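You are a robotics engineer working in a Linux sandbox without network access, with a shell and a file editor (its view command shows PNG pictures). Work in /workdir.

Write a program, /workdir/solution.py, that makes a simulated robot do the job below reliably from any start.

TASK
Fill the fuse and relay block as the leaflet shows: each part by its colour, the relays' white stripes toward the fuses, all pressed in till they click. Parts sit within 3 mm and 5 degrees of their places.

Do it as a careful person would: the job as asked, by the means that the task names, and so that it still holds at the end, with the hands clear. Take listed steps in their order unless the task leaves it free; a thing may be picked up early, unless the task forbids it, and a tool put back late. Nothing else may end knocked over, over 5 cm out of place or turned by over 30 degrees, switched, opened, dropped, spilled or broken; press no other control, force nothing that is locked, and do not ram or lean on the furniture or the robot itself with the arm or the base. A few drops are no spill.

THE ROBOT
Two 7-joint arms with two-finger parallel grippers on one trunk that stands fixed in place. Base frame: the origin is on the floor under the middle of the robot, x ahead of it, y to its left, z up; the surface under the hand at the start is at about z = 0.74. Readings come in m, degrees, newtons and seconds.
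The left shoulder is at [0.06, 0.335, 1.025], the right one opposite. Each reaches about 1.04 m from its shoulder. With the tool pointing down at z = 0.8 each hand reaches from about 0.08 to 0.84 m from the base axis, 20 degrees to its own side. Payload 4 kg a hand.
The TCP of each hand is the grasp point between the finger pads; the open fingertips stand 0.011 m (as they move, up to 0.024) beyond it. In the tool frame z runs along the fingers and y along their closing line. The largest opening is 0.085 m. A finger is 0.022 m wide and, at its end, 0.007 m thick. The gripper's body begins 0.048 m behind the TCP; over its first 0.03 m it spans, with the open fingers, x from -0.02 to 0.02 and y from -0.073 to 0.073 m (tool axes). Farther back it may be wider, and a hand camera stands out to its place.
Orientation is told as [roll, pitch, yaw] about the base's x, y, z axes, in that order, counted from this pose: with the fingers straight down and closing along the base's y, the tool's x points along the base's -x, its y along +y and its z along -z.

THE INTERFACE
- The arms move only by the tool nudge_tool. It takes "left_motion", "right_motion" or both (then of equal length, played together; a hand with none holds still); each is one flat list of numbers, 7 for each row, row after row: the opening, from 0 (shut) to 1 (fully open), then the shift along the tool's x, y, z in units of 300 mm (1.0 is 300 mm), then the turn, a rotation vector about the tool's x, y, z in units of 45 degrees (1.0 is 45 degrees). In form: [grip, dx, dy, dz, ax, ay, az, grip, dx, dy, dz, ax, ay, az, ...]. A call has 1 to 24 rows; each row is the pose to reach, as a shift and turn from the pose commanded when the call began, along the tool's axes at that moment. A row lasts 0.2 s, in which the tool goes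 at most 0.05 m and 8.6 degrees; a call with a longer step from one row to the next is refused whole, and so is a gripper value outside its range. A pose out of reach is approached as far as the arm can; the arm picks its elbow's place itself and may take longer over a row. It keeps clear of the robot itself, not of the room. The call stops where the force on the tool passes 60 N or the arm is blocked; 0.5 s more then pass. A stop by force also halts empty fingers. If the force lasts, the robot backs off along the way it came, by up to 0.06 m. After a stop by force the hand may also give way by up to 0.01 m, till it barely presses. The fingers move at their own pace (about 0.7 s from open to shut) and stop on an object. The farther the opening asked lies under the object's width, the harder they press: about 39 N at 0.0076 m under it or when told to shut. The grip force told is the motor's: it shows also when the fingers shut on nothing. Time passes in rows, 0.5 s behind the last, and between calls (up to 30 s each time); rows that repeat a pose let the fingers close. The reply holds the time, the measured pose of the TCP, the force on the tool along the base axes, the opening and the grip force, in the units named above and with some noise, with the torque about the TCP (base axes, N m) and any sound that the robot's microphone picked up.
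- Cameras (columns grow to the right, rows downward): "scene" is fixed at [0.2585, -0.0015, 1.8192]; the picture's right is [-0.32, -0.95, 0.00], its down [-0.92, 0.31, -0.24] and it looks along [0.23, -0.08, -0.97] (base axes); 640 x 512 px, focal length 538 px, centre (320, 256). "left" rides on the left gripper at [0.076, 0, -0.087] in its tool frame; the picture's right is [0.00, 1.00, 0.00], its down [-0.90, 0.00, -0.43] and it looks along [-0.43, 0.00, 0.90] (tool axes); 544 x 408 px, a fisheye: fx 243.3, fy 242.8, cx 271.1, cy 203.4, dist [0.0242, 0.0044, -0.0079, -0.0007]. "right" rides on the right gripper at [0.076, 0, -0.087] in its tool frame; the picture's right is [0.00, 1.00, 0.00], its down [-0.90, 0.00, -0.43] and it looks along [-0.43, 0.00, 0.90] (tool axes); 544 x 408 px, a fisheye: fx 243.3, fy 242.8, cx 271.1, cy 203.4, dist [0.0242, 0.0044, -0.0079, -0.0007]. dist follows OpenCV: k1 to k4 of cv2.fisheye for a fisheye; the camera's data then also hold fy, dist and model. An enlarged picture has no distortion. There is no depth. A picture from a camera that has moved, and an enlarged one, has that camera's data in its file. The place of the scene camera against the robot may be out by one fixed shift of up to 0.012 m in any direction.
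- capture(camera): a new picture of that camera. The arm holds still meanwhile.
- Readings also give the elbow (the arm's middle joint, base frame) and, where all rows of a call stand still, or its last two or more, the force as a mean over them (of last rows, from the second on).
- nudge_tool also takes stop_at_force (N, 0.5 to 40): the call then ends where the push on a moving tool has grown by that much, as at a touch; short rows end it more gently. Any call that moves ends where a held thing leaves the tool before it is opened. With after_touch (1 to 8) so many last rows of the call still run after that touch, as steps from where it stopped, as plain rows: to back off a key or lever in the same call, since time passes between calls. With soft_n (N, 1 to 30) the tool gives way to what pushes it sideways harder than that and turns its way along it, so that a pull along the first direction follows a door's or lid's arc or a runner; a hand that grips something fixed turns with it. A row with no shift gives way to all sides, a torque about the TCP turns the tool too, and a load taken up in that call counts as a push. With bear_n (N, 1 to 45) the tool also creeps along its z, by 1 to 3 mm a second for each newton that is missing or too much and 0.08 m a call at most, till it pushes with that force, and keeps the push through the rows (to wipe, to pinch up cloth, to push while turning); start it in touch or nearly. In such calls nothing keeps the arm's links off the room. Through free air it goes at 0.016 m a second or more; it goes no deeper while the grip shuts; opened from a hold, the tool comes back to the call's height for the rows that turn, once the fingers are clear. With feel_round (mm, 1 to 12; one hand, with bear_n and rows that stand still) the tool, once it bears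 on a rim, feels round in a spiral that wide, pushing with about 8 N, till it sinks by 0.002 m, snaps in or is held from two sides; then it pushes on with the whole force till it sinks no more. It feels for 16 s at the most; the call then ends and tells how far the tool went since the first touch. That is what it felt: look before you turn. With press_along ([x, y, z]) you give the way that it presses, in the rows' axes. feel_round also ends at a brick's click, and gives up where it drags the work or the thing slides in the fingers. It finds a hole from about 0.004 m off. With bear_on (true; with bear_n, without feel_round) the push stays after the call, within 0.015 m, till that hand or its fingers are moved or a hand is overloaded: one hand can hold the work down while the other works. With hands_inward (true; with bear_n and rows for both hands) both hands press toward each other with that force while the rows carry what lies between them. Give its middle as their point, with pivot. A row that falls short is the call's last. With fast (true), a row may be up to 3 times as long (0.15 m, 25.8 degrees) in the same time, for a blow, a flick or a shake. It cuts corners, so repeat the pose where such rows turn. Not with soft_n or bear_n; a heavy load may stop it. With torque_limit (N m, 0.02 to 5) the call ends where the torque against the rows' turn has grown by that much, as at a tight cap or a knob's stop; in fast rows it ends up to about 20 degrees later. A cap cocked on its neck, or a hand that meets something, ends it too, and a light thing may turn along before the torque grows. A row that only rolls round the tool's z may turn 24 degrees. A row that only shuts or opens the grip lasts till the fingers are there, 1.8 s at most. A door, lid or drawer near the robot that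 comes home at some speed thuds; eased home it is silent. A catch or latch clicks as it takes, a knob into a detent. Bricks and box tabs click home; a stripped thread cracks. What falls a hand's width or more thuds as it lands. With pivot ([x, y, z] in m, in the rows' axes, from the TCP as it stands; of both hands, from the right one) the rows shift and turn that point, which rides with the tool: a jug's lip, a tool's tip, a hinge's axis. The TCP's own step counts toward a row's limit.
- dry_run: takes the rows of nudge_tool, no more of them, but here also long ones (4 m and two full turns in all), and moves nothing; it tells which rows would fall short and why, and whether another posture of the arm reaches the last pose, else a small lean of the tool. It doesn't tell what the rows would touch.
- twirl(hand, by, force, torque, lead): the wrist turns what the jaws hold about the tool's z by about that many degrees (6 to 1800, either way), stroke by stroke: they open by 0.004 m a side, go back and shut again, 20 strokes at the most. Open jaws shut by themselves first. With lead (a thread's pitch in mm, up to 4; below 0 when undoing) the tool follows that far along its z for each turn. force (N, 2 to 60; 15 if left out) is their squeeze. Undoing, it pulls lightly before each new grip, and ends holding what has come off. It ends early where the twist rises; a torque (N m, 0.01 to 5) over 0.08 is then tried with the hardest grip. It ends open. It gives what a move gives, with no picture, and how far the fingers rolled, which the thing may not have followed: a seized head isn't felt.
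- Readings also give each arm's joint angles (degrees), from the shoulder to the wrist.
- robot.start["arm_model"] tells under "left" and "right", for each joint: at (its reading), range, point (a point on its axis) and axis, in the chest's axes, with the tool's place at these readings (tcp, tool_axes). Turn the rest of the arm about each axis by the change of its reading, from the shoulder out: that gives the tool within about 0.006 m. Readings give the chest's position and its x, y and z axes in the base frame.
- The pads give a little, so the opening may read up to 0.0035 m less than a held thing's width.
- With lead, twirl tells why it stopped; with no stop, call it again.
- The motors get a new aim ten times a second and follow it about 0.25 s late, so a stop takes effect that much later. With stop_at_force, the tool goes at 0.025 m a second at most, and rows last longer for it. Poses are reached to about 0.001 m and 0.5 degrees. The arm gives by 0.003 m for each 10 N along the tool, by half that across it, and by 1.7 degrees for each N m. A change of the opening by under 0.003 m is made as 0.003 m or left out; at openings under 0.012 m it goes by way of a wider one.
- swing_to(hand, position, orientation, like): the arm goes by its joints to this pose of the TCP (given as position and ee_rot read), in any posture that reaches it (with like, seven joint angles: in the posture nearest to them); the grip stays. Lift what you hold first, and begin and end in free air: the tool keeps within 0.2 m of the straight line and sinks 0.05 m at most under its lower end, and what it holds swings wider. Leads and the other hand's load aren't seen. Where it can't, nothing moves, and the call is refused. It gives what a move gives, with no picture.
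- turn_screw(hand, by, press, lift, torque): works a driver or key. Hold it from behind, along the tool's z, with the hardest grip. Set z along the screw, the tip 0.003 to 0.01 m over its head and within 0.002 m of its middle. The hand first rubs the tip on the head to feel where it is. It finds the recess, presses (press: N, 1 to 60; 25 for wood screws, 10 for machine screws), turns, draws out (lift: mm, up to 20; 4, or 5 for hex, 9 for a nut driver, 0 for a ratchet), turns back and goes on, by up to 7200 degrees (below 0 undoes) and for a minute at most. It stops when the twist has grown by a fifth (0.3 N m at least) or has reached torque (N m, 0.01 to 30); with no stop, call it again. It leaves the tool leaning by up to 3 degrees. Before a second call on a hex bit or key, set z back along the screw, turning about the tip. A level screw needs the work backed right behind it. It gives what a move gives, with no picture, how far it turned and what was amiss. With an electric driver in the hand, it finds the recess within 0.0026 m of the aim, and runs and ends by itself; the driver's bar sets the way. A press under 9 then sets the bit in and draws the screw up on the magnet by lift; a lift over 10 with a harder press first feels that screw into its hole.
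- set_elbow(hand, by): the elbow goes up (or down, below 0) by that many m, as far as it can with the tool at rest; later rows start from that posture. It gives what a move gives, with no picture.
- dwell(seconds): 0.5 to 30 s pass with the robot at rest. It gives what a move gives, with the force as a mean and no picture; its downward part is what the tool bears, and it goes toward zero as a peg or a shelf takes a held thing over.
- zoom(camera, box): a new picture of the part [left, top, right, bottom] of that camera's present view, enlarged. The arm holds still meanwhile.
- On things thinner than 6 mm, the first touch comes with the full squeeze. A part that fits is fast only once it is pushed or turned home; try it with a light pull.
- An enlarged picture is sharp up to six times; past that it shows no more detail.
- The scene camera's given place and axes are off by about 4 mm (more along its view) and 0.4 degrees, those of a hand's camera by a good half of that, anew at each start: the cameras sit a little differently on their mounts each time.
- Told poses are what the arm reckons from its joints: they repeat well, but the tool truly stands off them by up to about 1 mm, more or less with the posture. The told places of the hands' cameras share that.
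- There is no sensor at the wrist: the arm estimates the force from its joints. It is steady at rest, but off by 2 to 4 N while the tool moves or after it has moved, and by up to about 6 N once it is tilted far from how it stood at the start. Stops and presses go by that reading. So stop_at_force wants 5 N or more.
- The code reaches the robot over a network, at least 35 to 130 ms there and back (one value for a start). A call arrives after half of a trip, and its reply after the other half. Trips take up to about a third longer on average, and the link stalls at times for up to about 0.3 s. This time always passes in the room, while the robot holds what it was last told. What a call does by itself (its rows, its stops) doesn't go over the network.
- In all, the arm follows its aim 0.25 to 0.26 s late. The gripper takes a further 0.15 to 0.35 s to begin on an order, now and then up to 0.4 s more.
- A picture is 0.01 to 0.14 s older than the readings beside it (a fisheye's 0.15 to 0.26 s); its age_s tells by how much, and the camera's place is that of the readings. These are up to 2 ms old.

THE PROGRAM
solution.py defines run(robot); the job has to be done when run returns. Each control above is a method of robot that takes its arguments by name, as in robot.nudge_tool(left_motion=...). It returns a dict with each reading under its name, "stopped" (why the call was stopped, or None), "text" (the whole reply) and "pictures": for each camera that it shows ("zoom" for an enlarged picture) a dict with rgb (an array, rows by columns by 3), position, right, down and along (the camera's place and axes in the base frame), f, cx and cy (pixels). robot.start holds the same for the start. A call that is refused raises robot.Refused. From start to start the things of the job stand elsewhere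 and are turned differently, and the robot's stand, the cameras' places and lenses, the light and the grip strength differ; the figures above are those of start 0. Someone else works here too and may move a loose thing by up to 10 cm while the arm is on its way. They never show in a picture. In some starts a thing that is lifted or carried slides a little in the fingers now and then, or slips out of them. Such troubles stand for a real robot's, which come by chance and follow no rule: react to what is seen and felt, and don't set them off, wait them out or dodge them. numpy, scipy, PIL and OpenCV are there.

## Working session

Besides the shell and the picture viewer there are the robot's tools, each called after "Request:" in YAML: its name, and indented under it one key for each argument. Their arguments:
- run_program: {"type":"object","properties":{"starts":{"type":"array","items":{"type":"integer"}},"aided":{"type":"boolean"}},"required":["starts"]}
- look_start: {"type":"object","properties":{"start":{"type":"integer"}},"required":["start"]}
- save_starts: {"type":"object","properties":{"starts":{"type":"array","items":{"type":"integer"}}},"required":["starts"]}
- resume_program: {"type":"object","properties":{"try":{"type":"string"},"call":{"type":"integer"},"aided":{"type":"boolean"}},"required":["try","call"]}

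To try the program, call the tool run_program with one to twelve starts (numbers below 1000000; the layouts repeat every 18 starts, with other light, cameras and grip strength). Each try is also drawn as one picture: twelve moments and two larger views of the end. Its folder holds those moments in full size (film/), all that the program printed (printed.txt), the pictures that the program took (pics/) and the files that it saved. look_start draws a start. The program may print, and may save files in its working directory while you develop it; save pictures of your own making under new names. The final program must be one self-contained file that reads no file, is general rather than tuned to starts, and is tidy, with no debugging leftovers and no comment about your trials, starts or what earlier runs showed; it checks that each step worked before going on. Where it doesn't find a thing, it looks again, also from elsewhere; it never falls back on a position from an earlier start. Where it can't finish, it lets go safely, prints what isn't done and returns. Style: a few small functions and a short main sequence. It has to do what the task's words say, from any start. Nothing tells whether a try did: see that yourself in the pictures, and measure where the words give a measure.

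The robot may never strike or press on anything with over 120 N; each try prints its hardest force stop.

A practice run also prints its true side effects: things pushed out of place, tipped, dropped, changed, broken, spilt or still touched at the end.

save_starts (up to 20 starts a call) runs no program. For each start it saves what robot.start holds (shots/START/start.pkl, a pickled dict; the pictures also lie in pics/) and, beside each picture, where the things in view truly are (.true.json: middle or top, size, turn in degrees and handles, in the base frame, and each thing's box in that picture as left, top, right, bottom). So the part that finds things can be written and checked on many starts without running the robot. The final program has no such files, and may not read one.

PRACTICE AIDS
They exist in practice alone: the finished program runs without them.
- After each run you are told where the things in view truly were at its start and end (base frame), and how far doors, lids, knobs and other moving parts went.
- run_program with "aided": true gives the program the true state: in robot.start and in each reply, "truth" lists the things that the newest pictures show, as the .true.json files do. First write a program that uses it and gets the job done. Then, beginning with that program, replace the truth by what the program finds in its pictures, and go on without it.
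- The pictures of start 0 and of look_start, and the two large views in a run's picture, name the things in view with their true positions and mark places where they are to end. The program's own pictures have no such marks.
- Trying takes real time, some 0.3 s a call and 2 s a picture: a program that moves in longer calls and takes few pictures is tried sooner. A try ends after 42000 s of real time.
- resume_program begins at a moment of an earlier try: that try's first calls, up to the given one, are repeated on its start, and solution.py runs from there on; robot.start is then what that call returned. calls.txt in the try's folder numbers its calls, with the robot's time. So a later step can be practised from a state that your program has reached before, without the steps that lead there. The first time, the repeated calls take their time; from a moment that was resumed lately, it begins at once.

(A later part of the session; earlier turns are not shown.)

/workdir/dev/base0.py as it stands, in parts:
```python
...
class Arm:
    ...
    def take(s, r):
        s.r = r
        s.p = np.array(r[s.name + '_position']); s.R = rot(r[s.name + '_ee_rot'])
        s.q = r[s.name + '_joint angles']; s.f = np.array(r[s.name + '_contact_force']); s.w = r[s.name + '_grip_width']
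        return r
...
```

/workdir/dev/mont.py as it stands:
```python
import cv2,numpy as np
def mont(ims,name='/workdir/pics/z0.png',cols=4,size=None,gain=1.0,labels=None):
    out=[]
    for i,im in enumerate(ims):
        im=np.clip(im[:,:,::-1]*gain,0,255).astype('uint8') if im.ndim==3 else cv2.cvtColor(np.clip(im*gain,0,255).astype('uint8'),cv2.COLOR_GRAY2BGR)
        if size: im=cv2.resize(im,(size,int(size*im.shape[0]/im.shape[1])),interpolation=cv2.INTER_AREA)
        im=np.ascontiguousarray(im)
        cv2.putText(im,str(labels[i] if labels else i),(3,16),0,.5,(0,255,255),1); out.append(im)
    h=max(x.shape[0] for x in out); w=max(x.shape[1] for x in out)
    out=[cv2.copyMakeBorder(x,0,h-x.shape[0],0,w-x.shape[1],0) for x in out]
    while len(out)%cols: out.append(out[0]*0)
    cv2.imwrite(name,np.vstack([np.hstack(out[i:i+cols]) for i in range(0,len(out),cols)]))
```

View /workdir/pics/z0.png

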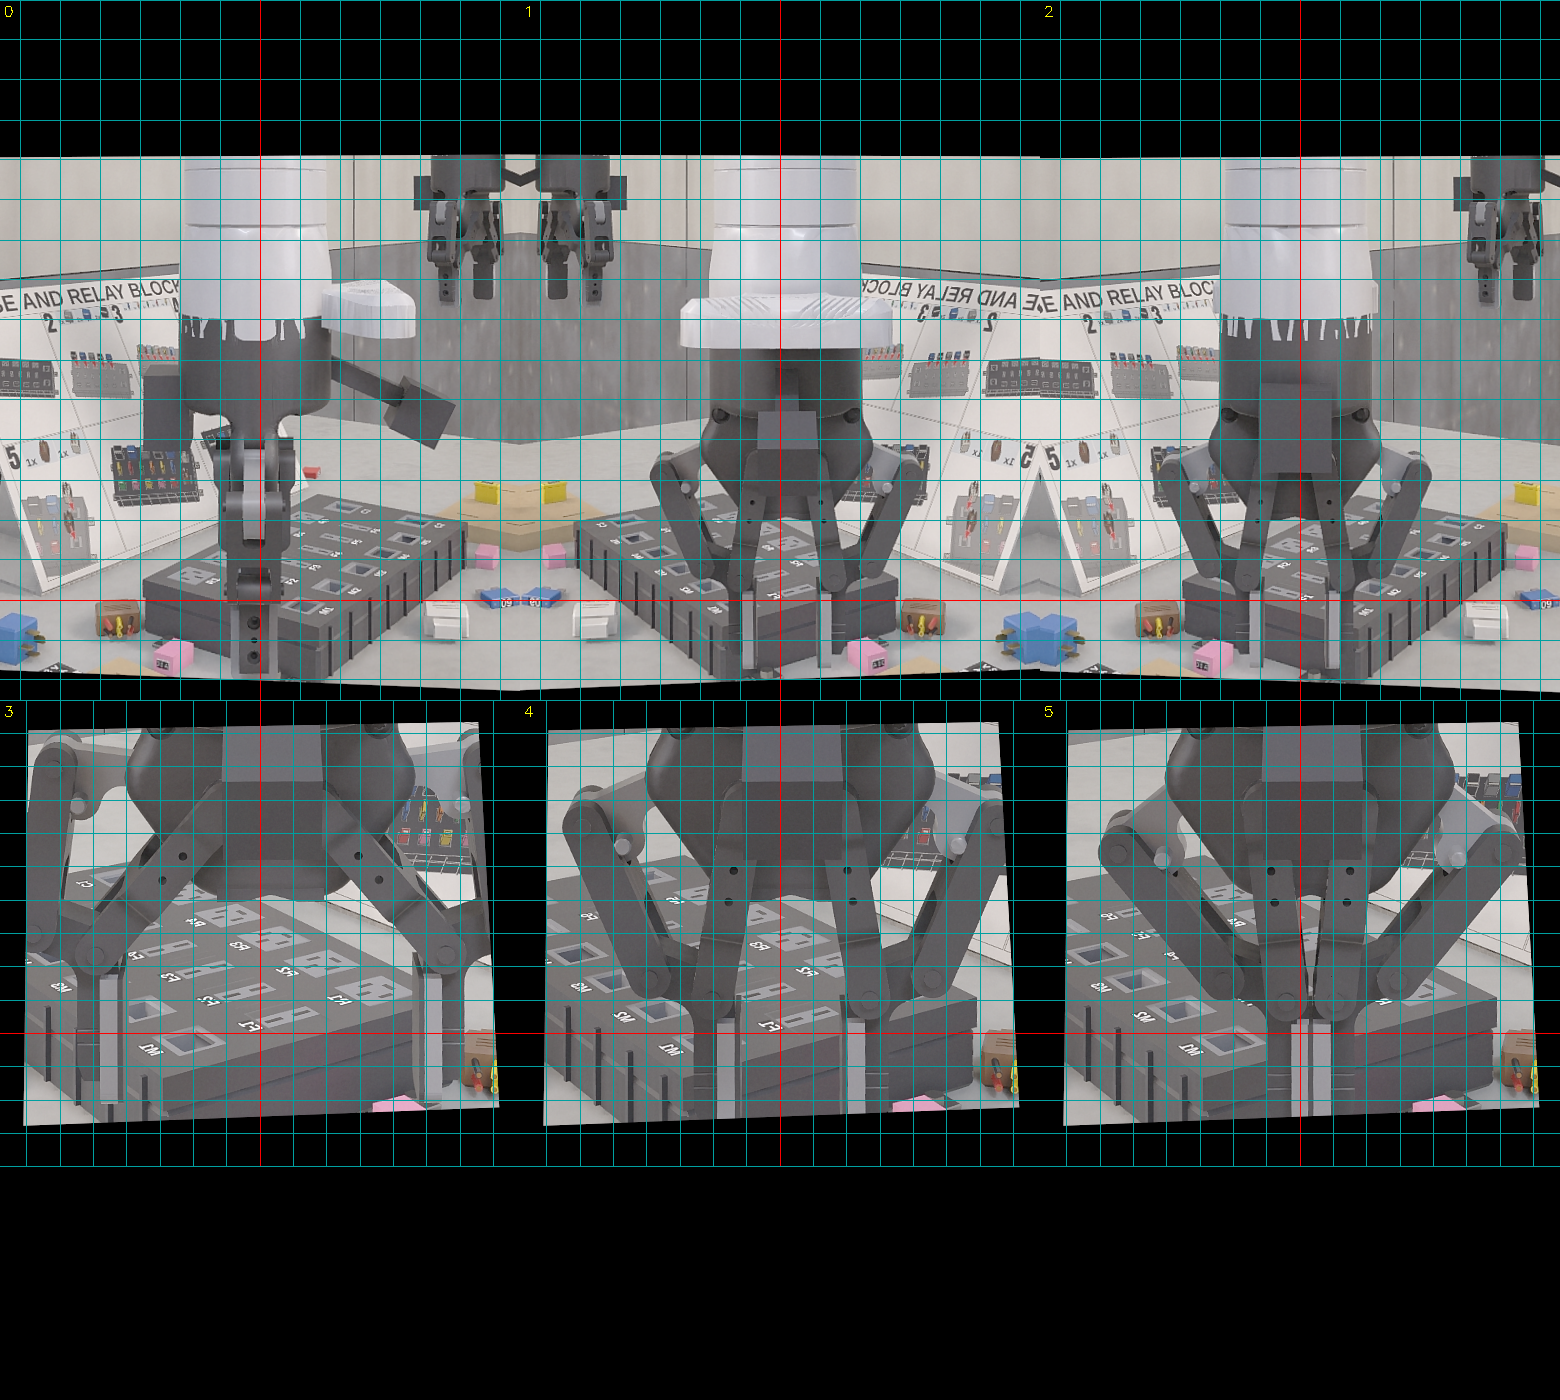

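View /workdir/pics/z1.png

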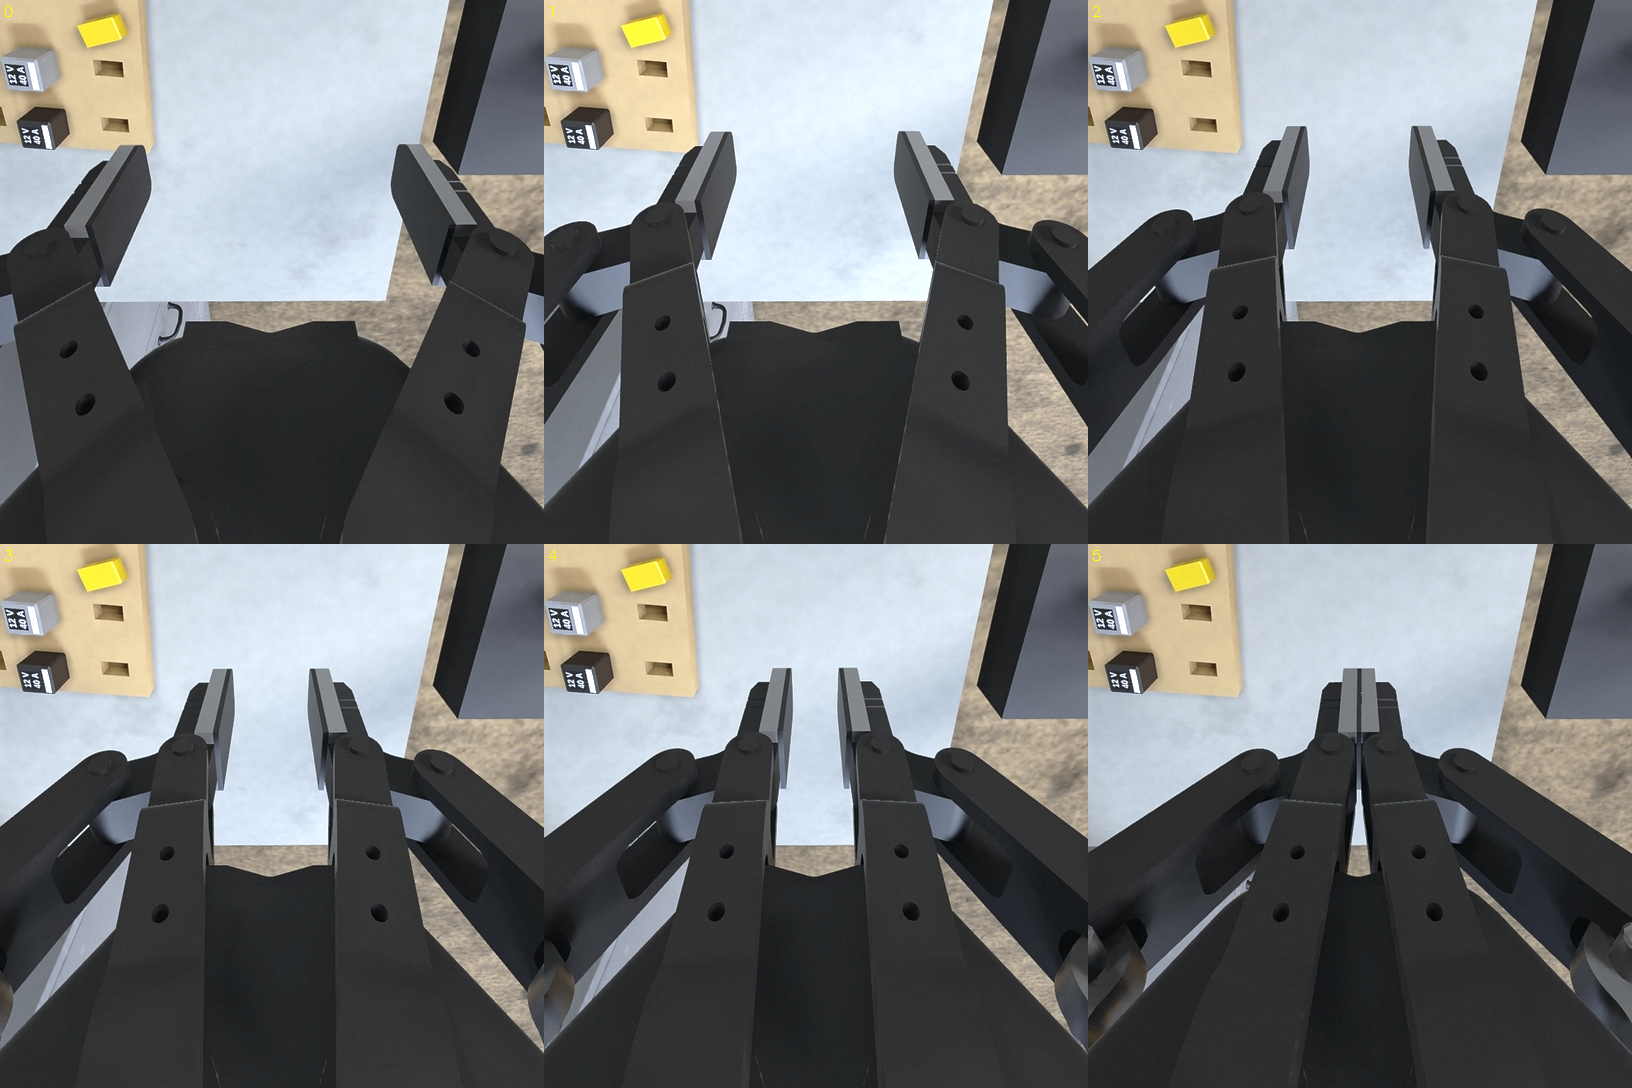

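```bash
cd /workdir/dev
cat > a_geom.py <<'EOF'
import itertools

import cv2
import numpy as np
from scipy.spatial.transform import Rotation

X, Y, Z = np.eye(3)


# ---------------------------------------------------------------- geometry

def unit(v):
    return v / np.linalg.norm(v, axis=-1, keepdims=True)


def turn(axis, degrees):
    return Rotation.from_rotvec(np.radians(degrees) * np.asarray(axis, float)).as_matrix()


def pose(rotation=np.eye(3), place=(0, 0, 0)):
    T = np.eye(4)
    T[:3, :3], T[:3, 3] = rotation, place
    return T


def inverse(T):
    return pose(T[:3, :3].T, -T[:3, :3].T @ T[:3, 3])


def shifted(T, by):
    return pose(T[:3, :3], T[:3, 3] + by)


def apply(T, points):
    return points @ T[:3, :3].T + T[:3, 3]


def gap(A, B):
    """Shift (m) and turn (rotation vector, degrees) that take pose A to pose B, in the base axes."""
    return B[:3, 3] - A[:3, 3], Rotation.from_matrix(B[:3, :3] @ A[:3, :3].T).as_rotvec(degrees=True)


def box(x, y, z, paint='body', cut=0.0, cuts='xy xz yz'):
    """A convex solid as (planes, paint). Sides are half sizes or ranges in mm; `cuts` names the chamfered edges."""
    spans = [(-s, s) if np.isscalar(s) else sorted(s) for s in (x, y, z)]
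    faces = {(name, sign): np.append(sign * axis, sign * span[sign > 0])
             for name, axis, span in zip('xyz', np.eye(3), spans) for sign in (-1, 1)}
    planes = list(faces.values())
    for pair in cuts.split() if cut else ():
        for a, b in itertools.product((-1, 1), (-1,) if pair.endswith('-') else (-1, 1)):
            planes.append((faces[pair[0], a] + faces[pair[1], b] - [0, 0, 0, cut]) / np.sqrt(2))
    return np.array(planes) * [1, 1, 1, 0.001], paint


def placed(solid, T):
    normals = solid[0][:, :3] @ T[:3, :3].T
    return np.column_stack([normals, solid[0][:, 3] + normals @ T[:3, 3]]), solid[1]


def outside(planes, points):
    """How far points lie outside a convex solid (a lower bound; below zero inside)."""
    return (points @ planes[:, :3].T - planes[:, 3]).max(-1)


def clip(planes, origins, directions):
    """Where lines enter and leave a convex solid."""
    rate = directions @ planes[:, :3].T
    room = planes[:, 3] - origins @ planes[:, :3].T + 1e-9
    reach = room / np.where(np.abs(rate) < 1e-9, 1e-12, rate)
    leaving = rate > -1e-9
    return np.where(leaving, -np.inf, reach).max(-1), np.where(leaving, reach, np.inf).min(-1)


def edges_of(planes):
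    """The edges of a convex solid: both ends and the two faces' normals."""
    i, j = np.triu_indices(len(planes), 1)
    meet = np.abs((planes[i, :3] * planes[j, :3]).sum(1)) < 0.999
    a, b = planes[i[meet]], planes[j[meet]]
    along = unit(np.cross(a[:, :3], b[:, :3]))
    heights = np.column_stack([a[:, 3], b[:, 3], np.zeros(len(a))])
    origin = np.linalg.solve(np.stack([a[:, :3], b[:, :3], along], 1), heights[..., None])[..., 0]
    first, last = clip(planes, origin, along)
    real = last - first > 1e-5
    ends = [origin[real] + t[real, None] * along[real] for t in (first, last)]
    return ends[0], ends[1], a[real, :3], b[real, :3]


def hidden(solids, points, eye):
    rays = eye - points
    blocked = np.zeros(len(points), bool)
    for planes, _ in solids:
        first, last = clip(planes, points, rays)
        blocked |= (np.minimum(last, 1) - np.maximum(first, 0)) * np.linalg.norm(rays, axis=1) > 5e-5
    return blocked


class Shape:
    """A union of convex solids, with points sampled along its edges."""

    def __init__(self, solids, step=0.0015, counts=None):
        self.solids = solids
        found = [edges_of(planes) for planes, _ in solids]
        owner = np.concatenate([np.full(len(e[0]), k) for k, e in enumerate(found)])
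        a, b, n1, n2 = (np.concatenate(column) for column in zip(*found))
        self.corners = np.concatenate([a, b])
        self.counts = (np.linalg.norm(b - a, axis=1) / step - 0.4).astype(int).clip(0) if counts is None else counts
        self.edge = np.repeat(np.arange(len(a)), self.counts)
        share = np.concatenate([(np.arange(n) + 1) / (n + 1) for n in self.counts])
        self.points = a[self.edge] + share[:, None] * (b - a)[self.edge]
        self.tangents = unit(b - a)[self.edge]
        self.normals = n1[self.edge], n2[self.edge]
        self.owner = owner[self.edge]

    def seen_from(self, eye):
        """The edge points that show from a place in the shape's frame, and which of them are on an outline."""
        rays = unit(eye - self.points)
        facing = [(n * rays).sum(1) > 0.03 for n in self.normals]
        index = np.flatnonzero(facing[0] | facing[1])
        index = index[~hidden(self.solids, self.points[index], eye)]
        return index, (facing[0] != facing[1])[index]
EOF
cat > b_view.py <<'EOF'


# ---------------------------------------------------------------- pictures

class View:
    """An undistorted picture with its camera's pose (x right, y down, z along)."""

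    def __init__(self, picture, mount=np.eye(4)):
        axes = np.column_stack([picture[name] for name in ('right', 'down', 'along')])
        self.pose = pose(Rotation.from_matrix(axes).as_matrix(), picture['position']) @ mount
        self.eye = self.pose[:3, 3]
        self.f, self.centre = picture['f'], np.array([picture['cx'], picture['cy']]) - 0.5
        self.rgb = picture['rgb']
        self.size = np.array(self.rgb.shape[1::-1])
        self.tone = np.log(cv2.GaussianBlur(self.rgb.astype(np.float32), (0, 0), 0.8) + 25)
        self.blockers = []

    def project(self, points):
        local = (points - self.eye) @ self.pose[:3, :3]
        return self.centre + self.f * local[..., :2] / np.maximum(local[..., 2:], 1e-3)

    def rays(self, pixels):
        flat = (pixels - self.centre) / self.f
        return unit(np.concatenate([flat, np.ones_like(flat[..., :1])], -1) @ self.pose[:3, :3].T)

    def scale(self, points):
        """Pixels for a metre at these points."""
        return self.f / np.maximum((points - self.eye) @ self.pose[:3, 2], 1e-3)

    def shows(self, points, border=3):
        pixels = self.project(points)
        inside = ((pixels > border) & (pixels < self.size - 1 - border)).all(-1)
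        return inside & ~hidden(self.blockers, points, self.eye)


def sample(image, pixels):
    flat = pixels.reshape(len(pixels), -1, 2).astype(np.float32)
    values = cv2.remap(image, flat, None, cv2.INTER_LINEAR, borderMode=cv2.BORDER_REPLICATE)
    return values.reshape(pixels.shape[:-1] + image.shape[2:])


def find_edges(view, points, tangents, reach):
    """Searches across model edges for steps in colour.

    Gives the way across each edge, the step's distance along it (m) and how clear it is (0 to 1)."""
    pixels, scale = view.project(points), view.scale(points)
    along = unit(view.project(points + 1e-4 * tangents) - pixels + 1e-9)
    across = along[:, ::-1] * [-1, 1]
    half = int(2.5 * reach * np.median(scale)) + 4
    steps = np.arange(-half, half + 1)
    grid = (pixels[:, None, None] + steps[:, None, None] * across[:, None, None]
            + np.array([-3, -1.5, 0, 1.5, 3])[:, None] * along[:, None, None])
    profile = sample(view.tone, grid).mean(2)
    slope = np.linalg.norm(profile[:, 2:] - profile[:, :-2], axis=2)
    before, peak, after = slope[:, :-2], slope[:, 1:-1], slope[:, 2:]
    place = (steps[2:-2] + 0.5 * (after - before) / np.maximum(2 * peak - before - after, 1e-6)) / scale[:, None]
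    clear = np.where((peak >= before) & (peak > after), peak ** 2 / (peak ** 2 + 0.07 ** 2), 0)
    best = (clear * np.exp(-0.5 * (place / reach) ** 2)).argmax(1)[:, None]
    offset, clear = (np.take_along_axis(a, best, 1)[:, 0] for a in (place, clear))
    ways = across @ view.pose[:3, :2].T
    ways -= ((across * (pixels - view.centre)).sum(1) / view.f)[:, None] * view.pose[:3, 2]
    return ways, np.where(clear > 0, offset, 0), clear
EOF
cat > measure.py <<'EOF'
"""dev: bundle fit of dims / poses / camera mount"""
import pickle
exec(open('/workdir/dev/a_geom.py').read()); exec(open('/workdir/dev/b_view.py').read())
from mont import mont
def T6(v): return pose(Rotation.from_rotvec(v[3:]).as_matrix(), v[:3])
def draw(view, shape, T, col=(255,255,0), im=None, gain=1.3):
    im=np.clip(view.rgb*gain,0,255).astype('uint8') if im is None else im
    i,o=shape.seen_from(apply(inverse(T),view.eye))
    P=apply(T,shape.points[i]); ok=view.shows(P)
    for (u,v),s in zip(view.project(P)[ok],o[ok]): cv2.circle(im,(int(round(u*8)),int(round(v*8))),8,col if s else (0,255,255),-1,cv2.LINE_AA,3)
    return im
def bundle(x0, sig, build, obs, reaches, verbose=True):
    """x0: dict name->value, sig: prior sigma; obs: list of (picture, shapekey, fn(x)->(mount, T)); build(key,x)->solids"""
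    names=list(x0); x=dict(x0)
    for reach in reaches:
        keys={o[1] for o in obs}
        shapes={k:Shape(build(k,x)) for k in keys}
        alt={}
        for n in names:
            for k in keys:
                if n.startswith(k+'.'):
                    alt[n,k]=Shape(build(k,{**x,n:x[n]+1e-3*sig[n]}),counts=shapes[k].counts)
        H=np.diag([1/sig[n]**2 for n in names]); g=np.array([(x0[n]-x[n])/sig[n]**2 for n in names]); res=[]
        for pic,k,fn in obs:
            M,T=fn(x); v=View(pic,M); sh=shapes[k]
            i,o=sh.seen_from(apply(inverse(T),v.eye)); P=apply(T,sh.points[i]); ok=v.shows(P); i,o,P=i[ok],o[ok],P[ok]
            if len(i)<5: continue
            ways,off,cl=find_edges(v,P,sh.tangents[i]@T[:3,:3].T,reach)
            w=cl*np.where(o,1,.6)/(1+(off/(0.6*reach))**2)/(0.0002)**2
            J=np.zeros((len(i),len(names))); told=v.pose@inverse(M)
            for c,n in enumerate(names):
                M2,T2=fn({**x,n:x[n]+1e-3*sig[n]})
                P2=apply(v.pose@inverse(told@M2)@T2,alt.get((n,k),sh).points[i])
                J[:,c]=((P2-P)*ways).sum(1)/(1e-3*sig[n])
            H+=J.T@(J*w[:,None]); g+=J.T@(w*off); res.append(np.median(np.abs(off[cl>.3]))*1e3)
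        d=np.linalg.solve(H,g)
        for n,e in zip(names,d): x[n]+=e
    if verbose: print(np.round(res,2))
    return x, dict(zip(names,np.sqrt(np.diag(np.linalg.inv(H)))))
EOF
cat > m3.py <<'EOF'
from measure import *
S=pickle.load(open('../runs/005_start0/shots.pkl','rb'))
D={'block.pr':46,'block.pf':38,'block.pm':46,'block.xr':56,'block.xm':-54,'block.yf':-1.5,'block.ym':0,'block.yc':-142,'block.c1':40,'block.c2':-40,
'block.rp':15,'block.fw':6,'block.fl':15,'block.mp':13,'block.cp':15.5,'block.sl':3.9,'block.sw':1.4,'block.s1':8.4,'block.s2':8.4,'block.s3':7.5,'block.bs':8,'block.bl':4.8,'block.bw':1.4,
'block.x0':-85,'block.x1':85,'block.y0':-168,'block.y1':116}
def build(k,x):
    d={n.split('.')[1]:v for n,v in x.items() if n.startswith(k+'.')}
    s=[box((d['x0'],d['x1']),(d['y0'],d['y1']),(-.2,-.1))]
    def r(cx,cy,a,b,z=0): s.append(box((cx-a,cx+a),(cy-b,cy+b),(-.1,z)))
    for i in range(5):
        y=(2-i)*d['pr']; r(d['xr'],y,d['rp'],d['rp'])
        r(d['xr']+d['s1'],y,d['sw'],d['sl'],.1); r(d['xr']-d['s3'],y,d['sl'],d['sw'],.1)
        for g in (-1,1): r(d['xr'],y+g*d['s2'],d['sl'],d['sw'],.1)
        r(d['xm'],d['ym']+(2-i)*d['pm'],d['mp'],d['mp'])
    for i in range(6):
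        y=d['yf']+(2.5-i)*d['pf']; r(0,y,d['fl'],d['fw'])
        for g in (-1,1): r(g*d['bs'],y,d['bl'],d['bw'],.1)
    for c in ('c1','c2'): r(d[c],d['yc'],d['cp'],d['cp'])
    return s
x0={**D,'bx':.586,'by':-.024,'bz':.784,'ba':0}; sig={**{n:2. for n in D},'bx':.01,'by':.01,'bz':.01,'ba':.1}
for j in range(6): x0[f'm{j}']=0; sig[f'm{j}']=.002 if j<3 else .004
obs=[]
for i in (8,9,10,11):
    for j in range(3): x0[f'v{i}_{j}']=0; sig[f'v{i}_{j}']=.0005
    obs.append((S[i][2],'block',lambda x,i=i:(T6([x[f'm{j}'] for j in range(6)]),pose(turn(Z,np.degrees(x['ba'])),[x['bx']+x[f'v{i}_0'],x['by']+x[f'v{i}_1'],x['bz']+x[f'v{i}_2']]))))
x,e=bundle(x0,sig,build,obs,[.003]*4+[.002]*3+[.001]*4+[.0005]*3)
print({n:round(float(v)*(1 if '.' in n else 1000),2) for n,v in x.items()})
sh=Shape(build('block',x),step=.003)
mont([draw(View(o[0],o[2](x)[0]),sh,o[2](x)[1]) for o in obs],cols=2)
EOF
time python3 m3.py
```

```text
Traceback (most recent call last):
  File "/workdir/dev/m3.py", line 26, in <module>
    x,e=bundle(x0,sig,build,obs,[.003]*4+[.002]*3+[.001]*4+[.0005]*3)
        ~~~~~~^^^^^^^^^^^^^^^^^^^^^^^^^^^^^^^^^^^^^^^^^^^^^^^^^^^^^^^
  File "/workdir/dev/measure.py", line 22, in bundle
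    alt[n,k]=Shape(build(k,{**x,n:x[n]+1e-3*sig[n]}),counts=shapes[k].counts)
             ~~~~~^^^^^^^^^^^^^^^^^^^^^^^^^^^^^^^^^^^^^^^^^^^^^^^^^^^^^^^^^^^
  File "<string>", line 107, in __init__
ValueError: operands could not be broadcast together with shape (564,) (612,)

real	0m2.736s
user	0m3.817s
sys	0m0.163s
```

View /workdir/pics/z0.png

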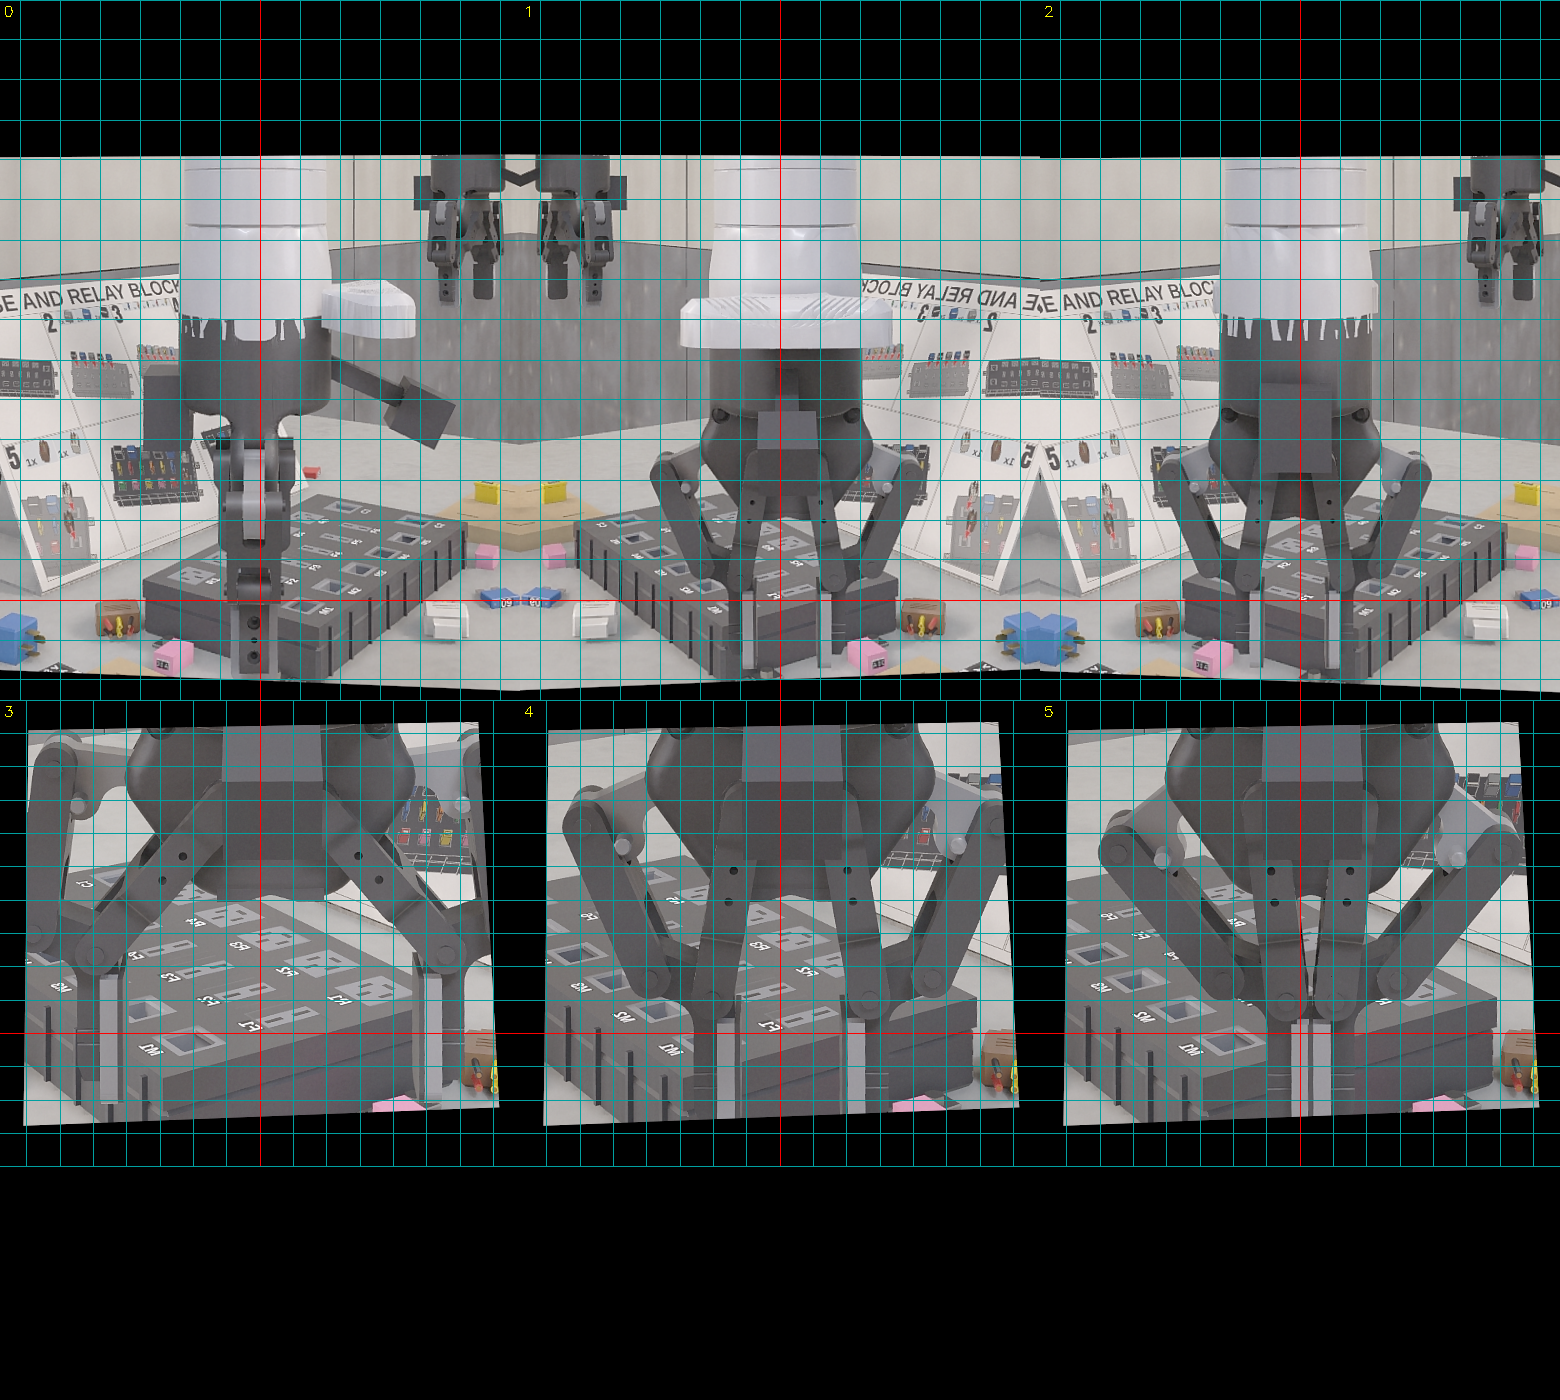

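```bash
cd /workdir/dev; python3 - <<'EOF'
s=open('m3.py').read()
s=s.replace("x,e=bundle(x0,sig,build,obs,[.003]*4+[.002]*3+[.001]*4+[.0005]*3)",
"""x0['bx']=.588; x0['by']=-.0185
x,e=bundle(x0,{n:(1e-3 if '.' in n else s) for n,s in sig.items()},build,obs,[.005]*3+[.003]*3+[.0015]*2)
x,e=bundle(x,{n:(1e-3 if n[6:] in ('sw','bw') else s) for n,s in sig.items()},build,obs,[.0015]*3+[.001]*2)
for n in x:
    if n[0] in 'vm': x0[n]=0
    else: x0[n]=x[n]
x,e=bundle(x,sig,build,obs,[.0006]*3)""")
open('m3.py','w').write(s)
EOF
time python3 m3.py
```

```text
[0.16 0.28 0.35 0.7 ]
[0.07 0.06 0.16 0.27]
[0.05 0.05 0.14 0.22]
{'block.pr': 45.77, 'block.pf': 37.78, 'block.pm': 45.52, 'block.xr': 55.68, 'block.xm': -53.74, 'block.yf': -2.68, 'block.ym': 0.88, 'block.yc': -140.81, 'block.c1': 36.9, 'block.c2': -39.94, 'block.rp': 15.1, 'block.fw': 6.17, 'block.fl': 15.03, 'block.mp': 13.01, 'block.cp': 14.97, 'block.sl': 5.86, 'block.sw': 1.55, 'block.s1': 8.33, 'block.s2': 8.09, 'block.s3': 9.33, 'block.bs': 7.92, 'block.bl': 4.6, 'block.bw': 1.33, 'block.x0': -84.39, 'block.x1': 84.27, 'block.y0': -167.12, 'block.y1': 113.92, 'bx': 586.67, 'by': -17.98, 'bz': 784.45, 'ba': 5.37, 'm0': -1.67, 'm1': 0.58, 'm2': 0.22, 'm3': -1.3, 'm4': 1.62, 'm5': -1.83, 'v8_0': -0.04, 'v8_1': 0.22, 'v8_2': -0.63, 'v9_0': -0.23, 'v9_1': -0.22, 'v9_2': -0.86, 'v10_0': -0.03, 'v10_1': 0.41, 'v10_2': 0.93, 'v11_0': 0.31, 'v11_1': -0.41, 'v11_2': 0.56}
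real	0m6.178s
user	0m9.725s
sys	0m0.124s
```

```bash
cd /workdir/dev; cat > c_arm.py <<'EOF'


# ---------------------------------------------------------------- the arms

POINTING_DOWN = np.diag([-1.0, 1.0, -1.0])
LENS = np.array([0.076, 0.0, -0.087])
WIDEST = 0.0852


def spin(axis, angles):
    return Rotation.from_rotvec(np.outer(angles, axis)).as_matrix()


class Chain:
    """The kinematics of one arm."""

    def __init__(self, model, chest):
        self.at, self.limits = np.array(model['at']), np.array(model['range'])
        self.points, self.axes = apply(chest, np.array(model['point'])), np.array(model['axis']) @ chest[:3, :3].T
        self.tool = chest @ pose(np.array(model['tool_axes']).T, model['tcp'])
        joints, upright = self.forward(np.zeros((1, 7)))
        self.shoulder = joints[0, 1]
        self.lengths = np.diff(np.append(joints[0, 1::2, 2], upright[0, 2, 3]))
        self.upright = upright[0, :3, :3]
        self.side = -np.sign(self.axes[0, 2])

    def forward(self, angles):
        """The joints' places and the tool's pose for each row of joint angles."""
        T, joints = np.tile(np.eye(4), (len(angles), 1, 1)), []
        for point, axis, change in zip(self.points, self.axes, np.radians(angles - self.at).T):
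            joints.append(T[:, :3, :3] @ point + T[:, :3, 3])
            link = np.tile(np.eye(4), (len(angles), 1, 1))
            link[:, :3, :3] = spin(unit(axis), change)
            link[:, :3, 3] = point - link[:, :3, :3] @ point
            T = T @ link
        return np.stack(joints, 1), T @ self.tool

    def postures(self, T):
        """Joint angles that reach a pose, one row for each swivel of the elbow, and how awkward each is."""
        upper, fore, hand = self.lengths
        span = T[:3, 3] - hand * T[:3, 2] - self.shoulder
        distance, line = np.linalg.norm(span), unit(span)
        foot = (upper ** 2 - fore ** 2 + distance ** 2) / (2 * distance)
        swivel = np.arange(-70, 71, 5)
        if abs(foot) >= upper:
            return np.zeros((len(swivel), 7)), np.full(len(swivel), np.inf)
        elbow = foot * line + np.sqrt(upper ** 2 - foot ** 2) * spin(line, np.radians(swivel)) @ unit(Z - line[2] * line)
        R, angles = np.tile(np.eye(3), (len(swivel), 1, 1)), []
        for link in (elbow, span - elbow, np.tile(T[:3, 2], (len(swivel), 1))):
            x, y, z = np.einsum('nji,nj->in', R, unit(link))
            angles += [np.arctan2(y, x), np.arccos(z.clip(-1, 1))]
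            R = R @ spin(Z, angles[-2]) @ spin(Y, angles[-1])
        roll = R.transpose(0, 2, 1) @ T[:3, :3] @ self.upright.T
        angles.append(np.arctan2(roll[:, 1, 0], roll[:, 0, 0]))
        angles = np.degrees(angles).T * [-self.side, 1, self.side, 1, self.side, 1, self.side]
        room = np.minimum(angles - self.limits[:, 0], self.limits[:, 1] - angles)
        room = np.column_stack([room[:, 3] * 1.5, angles[:, [3, 5]] - 12, np.delete(room, 3, 1)])
        cost = (swivel / 60) ** 2 + ((1 - room / 30).clip(0) ** 2).sum(1) * 2
        return angles, np.where(room.min(1) > 7, cost, np.inf)

    def posture(self, poses, near=None):
        """The best joint angles at the first pose from which the others are reached in a line, and their cost."""
        angles, cost = self.postures(poses[0])
        before = angles
        for T in poses[1:]:
            after, more = self.postures(T)
            cost = np.where(np.abs(after - before).max(1) < 70, np.maximum(cost, more), np.inf)
            before = after
        best = (cost + (0 if near is None else np.abs(angles - near).sum(1) / 600)).argmin()
        return angles[best], cost[best]


class Arm:
    """One arm with its gripper and camera."""

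    def __init__(self, robot, name):
        self.robot, self.name = robot, name
        start = robot.start
        self.chain = Chain(start['arm_model'][name], pose(np.array(start['chest axes']).T, start['chest position']))
        self.lens = start['pictures'][name]
        axes = np.column_stack([self.lens[k] for k in ('right', 'down', 'along')])
        self.read(start)
        self.camera = inverse(self.pose) @ pose(axes, self.lens['position'])
        self.mount = np.eye(4)
        self.opening = WIDEST

    def read(self, reply):
        def reading(what):
            return np.array(reply[f'{self.name}_{what}'])
        self.pose = pose(Rotation.from_euler('xyz', reading('ee_rot'), degrees=True).as_matrix() @ POINTING_DOWN,
                         reading('position'))
        self.angles, self.force, self.width = reading('joint angles'), reading('contact_force'), reading('grip_width')
        self.reply = reply
        return reply

    def play(self, steps, **options):
        """Runs rows given as (shift, turn) in the base axes."""
        R = self.pose[:3, :3]
        rows = [[self.opening / WIDEST, *(shift @ R / 0.3), *(twist @ R / 45)] for shift, twist in steps]
        return self.read(self.robot.nudge_tool(**{f'{self.name}_motion': np.ravel(rows).tolist()}, **options))

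    def move(self, goal, pace=0.04, **options):
        """Goes in a straight line, easing out at the end; gives the reason if it was stopped."""
        while True:
            shift, twist = gap(self.pose, goal)
            count = int(max(np.linalg.norm(shift) / pace, np.linalg.norm(twist) / 8)) + 1
            shares = np.append(np.arange(1, count), [count - 0.3, count, count]) / count
            stopped = self.play([(s * shift, s * twist) for s in shares[:24]], **options)['stopped']
            if stopped or count < 25:
                return stopped

    def swing(self, goal, angles):
        tilt = Rotation.from_matrix(goal[:3, :3] @ POINTING_DOWN).as_euler('xyz', degrees=True)
        return self.read(self.robot.swing_to(hand=self.name, position=goal[:3, 3].tolist(),
                                             orientation=tilt.tolist(), like=angles.tolist()))['stopped']

    def grip(self, opening):
        self.opening = float(np.clip(opening, 0, WIDEST))
        self.play([(np.zeros(3), np.zeros(3))] * 2)

    def rest(self, seconds=0.5):
        self.read(self.robot.dwell(seconds=seconds))

    def look(self, points):
        """An enlarged picture that frames these points."""
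        local = apply(inverse(self.pose @ self.camera), points)
        radius = np.hypot(local[:, 0], local[:, 1]) + 1e-9
        angle = np.arctan2(radius, local[:, 2])
        bent = angle * np.polyval(np.append(self.lens['dist'][::-1], 1), angle ** 2)
        pixels = local[:, :2] * (self.lens['f'] * bent / radius)[:, None] + [self.lens['cx'], self.lens['cy']]
        size = self.lens['rgb'].shape[1::-1]
        low, high = np.clip(pixels.min(0), 0, np.subtract(size, 30)), np.clip(pixels.max(0), 30, size)
        reply = self.robot.zoom(camera=self.name, box=[int(v) for v in (*low, *high + 0.99)])
        self.read(reply)
        return View(reply['pictures']['zoom'], self.mount)
EOF
cat > t1.py <<'EOF'
import pickle
for f in ('a_geom','b_view','c_arm'): exec(open(f'/workdir/dev/{f}.py').read())
class Rb: start=pickle.load(open('../shots/0/start.pkl','rb'))
Rb.start.setdefault('x',0)
np.set_printoptions(precision=3,suppress=True,linewidth=200)
for n in ('left','right'):
    A=Arm(Rb,n); c=A.chain
    print(c.shoulder,c.lengths,c.upright.ravel(),c.side)
    q,cost=c.postures(A.pose); k=np.abs(q-A.angles).sum(1).argmin(); print(q[k],A.angles,cost[k])
    print(np.abs(c.forward(q)[1]-A.pose).max((1,2))[::4])
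    for P in ([.64,0,.83],[.53,0,.83],[.38,.15*c.side,.78],[.36,0,.78]):
      for tilt in (0,30,-55):
        print(P,tilt,np.array([c.posture([pose(turn(Z,y)@turn(Y,-tilt)@POINTING_DOWN,P)])[1] for y in range(-180,180,30)]).round(1))
EOF
python3 t1.py
```

```text
[0.06  0.335 1.025] [0.421 0.314 0.31 ] [-1. -0. -0.  0. -1.  0. -0.  0.  1.] 1.0
[  9.193  12.349 -17.743  89.309   3.808  78.936 152.735] [  2.6  13.3 -25.2  88.9   5.7  79.1 151.7] 0.13989942314582574
[0.015 0.015 0.014 0.007 0.01  0.014 0.014 0.017]
[0.64, 0, 0.83] 0 [0.  0.  0.  0.  0.  1.2 0.  0.  0.  0.  0.  0. ]
[0.64, 0, 0.83] 30 [inf inf 0.  0.  0.1 0.5 0.1 0.  0.  inf inf inf]
[0.64, 0, 0.83] -55 [0.  0.  0.7 inf inf inf inf inf 0.7 0.  0.  0.5]
[0.53, 0, 0.83] 0 [0.  0.  0.  0.  0.  0.4 0.  0.  0.  0.  0.  0. ]
[0.53, 0, 0.83] 30 [1.2 0.  0.  0.  0.2 0.4 0.1 0.  0.  0.1 inf inf]
[0.53, 0, 0.83] -55 [0.2 0.  0.  inf inf inf inf 2.4 0.  0.  0.3 0.5]
[0.38, np.float64(0.15), 0.78] 0 [0.3 0.3 0.3 0.3 0.3 0.3 0.3 0.3 0.3 0.3 0.3 0.3]
[0.38, np.float64(0.15), 0.78] 30 [0.  0.  0.  0.2 inf inf inf 0.2 0.  0.  0.  0. ]
[0.38, np.float64(0.15), 0.78] -55 [inf 1.9 0.1 0.1 0.4 1.6 0.4 0.1 0.1 2.  inf inf]
[0.36, 0, 0.78] 0 [0.1 0.1 0.1 0.1 0.1 0.1 0.1 0.1 0.1 0.1 0.1 0.1]
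[0.36, 0, 0.78] 30 [0.  0.  0.  0.1 0.6 0.5 0.1 0.  0.  0.  0.  0. ]
[0.36, 0, 0.78] -55 [inf 0.1 0.  0.7 inf inf 0.4 0.  0.1 1.1 inf inf]
[ 0.06  -0.335  1.025] [0.421 0.314 0.31 ] [-1. -0. -0.  0. -1. -0. -0. -0.  1.] -1.0
[-17.129  30.105 -55.589  81.903  24.779  80.864 141.283] [-17.1  31.6 -55.5  80.9  26.   80.9 141.5] 0.25
[0.016 0.013 0.01  0.008 0.005 0.01  0.013 0.013]
[0.64, 0, 0.83] 0 [0.  0.  0.  0.  0.  0.  0.  1.2 0.  0.  0.  0. ]
[0.64, 0, 0.83] 30 [inf inf inf inf 0.  0.  0.1 0.5 0.1 0.  0.  inf]
[0.64, 0, 0.83] -55 [0.  0.5 0.  0.  0.7 inf inf inf inf inf 0.7 0. ]
[0.53, 0, 0.83] 0 [0.  0.  0.  0.  0.  0.  0.  0.4 0.  0.  0.  0. ]
[0.53, 0, 0.83] 30 [1.2 inf inf 0.1 0.  0.  0.1 0.4 0.2 0.  0.  0. ]
[0.53, 0, 0.83] -55 [0.2 0.5 0.3 0.  0.  2.5 inf inf inf inf 0.  0. ]
[0.38, np.float64(-0.15), 0.78] 0 [0.3 0.3 0.3 0.3 0.3 0.3 0.3 0.3 0.3 0.3 0.3 0.3]
[0.38, np.float64(-0.15), 0.78] 30 [0.  0.  0.  0.  0.  0.2 inf inf inf 0.2 0.  0. ]
[0.38, np.float64(-0.15), 0.78] -55 [inf inf inf 2.  0.1 0.1 0.4 1.6 0.4 0.1 0.1 1.9]
[0.36, 0, 0.78] 0 [0.1 0.1 0.1 0.1 0.1 0.1 0.1 0.1 0.1 0.1 0.1 0.1]
[0.36, 0, 0.78] 30 [0.  0.  0.  0.  0.  0.  0.1 0.5 0.6 0.1 0.  0. ]
[0.36, 0, 0.78] -55 [inf inf inf 1.1 0.1 0.  0.4 inf inf 0.7 0.  0.1]
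```

```bash
cd /workdir/dev; cat > x_util.py <<'EOF'

import pickle, time
np.set_printoptions(precision=4, suppress=True, linewidth=200)
def tool(yaw, tilt, place=(0,0,0)): return pose(turn(Z,yaw)@turn(Y,-tilt)@POINTING_DOWN, place)
def hop(A, T, safe=0.92):
    if A.pose[2,3]<safe-.002: A.move(shifted(A.pose,Z*(safe-A.pose[2,3])))
    H=shifted(T,Z*max(0,safe-T[2,3]))
    q,c=A.chain.posture([H,T],A.angles)
    if not np.isfinite(c): print('no posture'); return False
    try: A.swing(H,q)
    except A.robot.Refused as e: print(e); return False
    A.move(T); return True
def aim_at(P,yaw,tilt,dist,off):
    T=tool(yaw,tilt); R=T[:3,:3]; a=np.radians(off)
    return shifted(T,np.array(P)-R@np.array([-np.sin(a),0,np.cos(a)])*dist-R@LENS)
def ball(P,r): return np.array(P)+r*np.vstack([np.eye(3),-np.eye(3)])
class Spy:
    def __init__(s,robot): s.robot=robot; s.start=robot.start; s.Refused=robot.Refused; s.last=None
    def __getattr__(s,n):
        def f(**k):
            r=getattr(s.robot,n)(**k)
            if n=='zoom': s.last=r['pictures']['zoom']
            return r
        return f
EOF
cat a_geom.py b_view.py c_arm.py x_util.py > ../solution.py; cat >> ../solution.py <<'EOF'
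def run(robot):
    robot=Spy(robot); t0=time.time()
    L,R=Arm(robot,'left'),Arm(robot,'right'); out=[]
    hop(L,tool(-90,0,[.35,.45,1.0]))
    for A in (R,L):
        s=A.chain.side
        hop(A,tool(0,0,[.36,.3*s,.86]))
        for w in (WIDEST,.03,0):
            A.grip(w); A.rest(1)
            pts=np.array([[x,y*(w/2+.016),z] for x in (-.012,.012) for y in (-1,1) for z in (-.03,.028)])
            A.look(apply(A.pose,pts)); out.append((A.name,'fing',robot.last,A.pose,A.width))
        A.grip(WIDEST)
        for P,yaw,tilt,d,off in [([.585,.03],0,0,.2,5),([.585,-.05],0,0,.2,5),([.585,-.13],0,0,.2,5),([.585,0.0],-90*s,0,.2,5),([.585,-.1],-90*s,30,.2,10),([.585,-.05],0,30,.2,10),
                                 ([.585,-.02],90*s,0,.2,5),([.585,-.05],180,0,.2,15),([.585,-.04],-45*s,-25,.22,15),([.585,-.06],90*s,-30,.26,20),([.585,-.04],0,0,.34,5)]:
            P=[*P,.784]
            if hop(A,aim_at(P,yaw,tilt,d,off)):
                A.rest(1); A.look(ball(P,.075 if d<.3 else .15)); out.append((A.name,'block',robot.last,A.pose,A.width))
        hop(A,tool(-90*s,0,[.35,.45*s,1.0]))
    print(time.time()-t0)
    pickle.dump(out,open('shots.pkl','wb'))
EOF
```

```text
(no output)
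```

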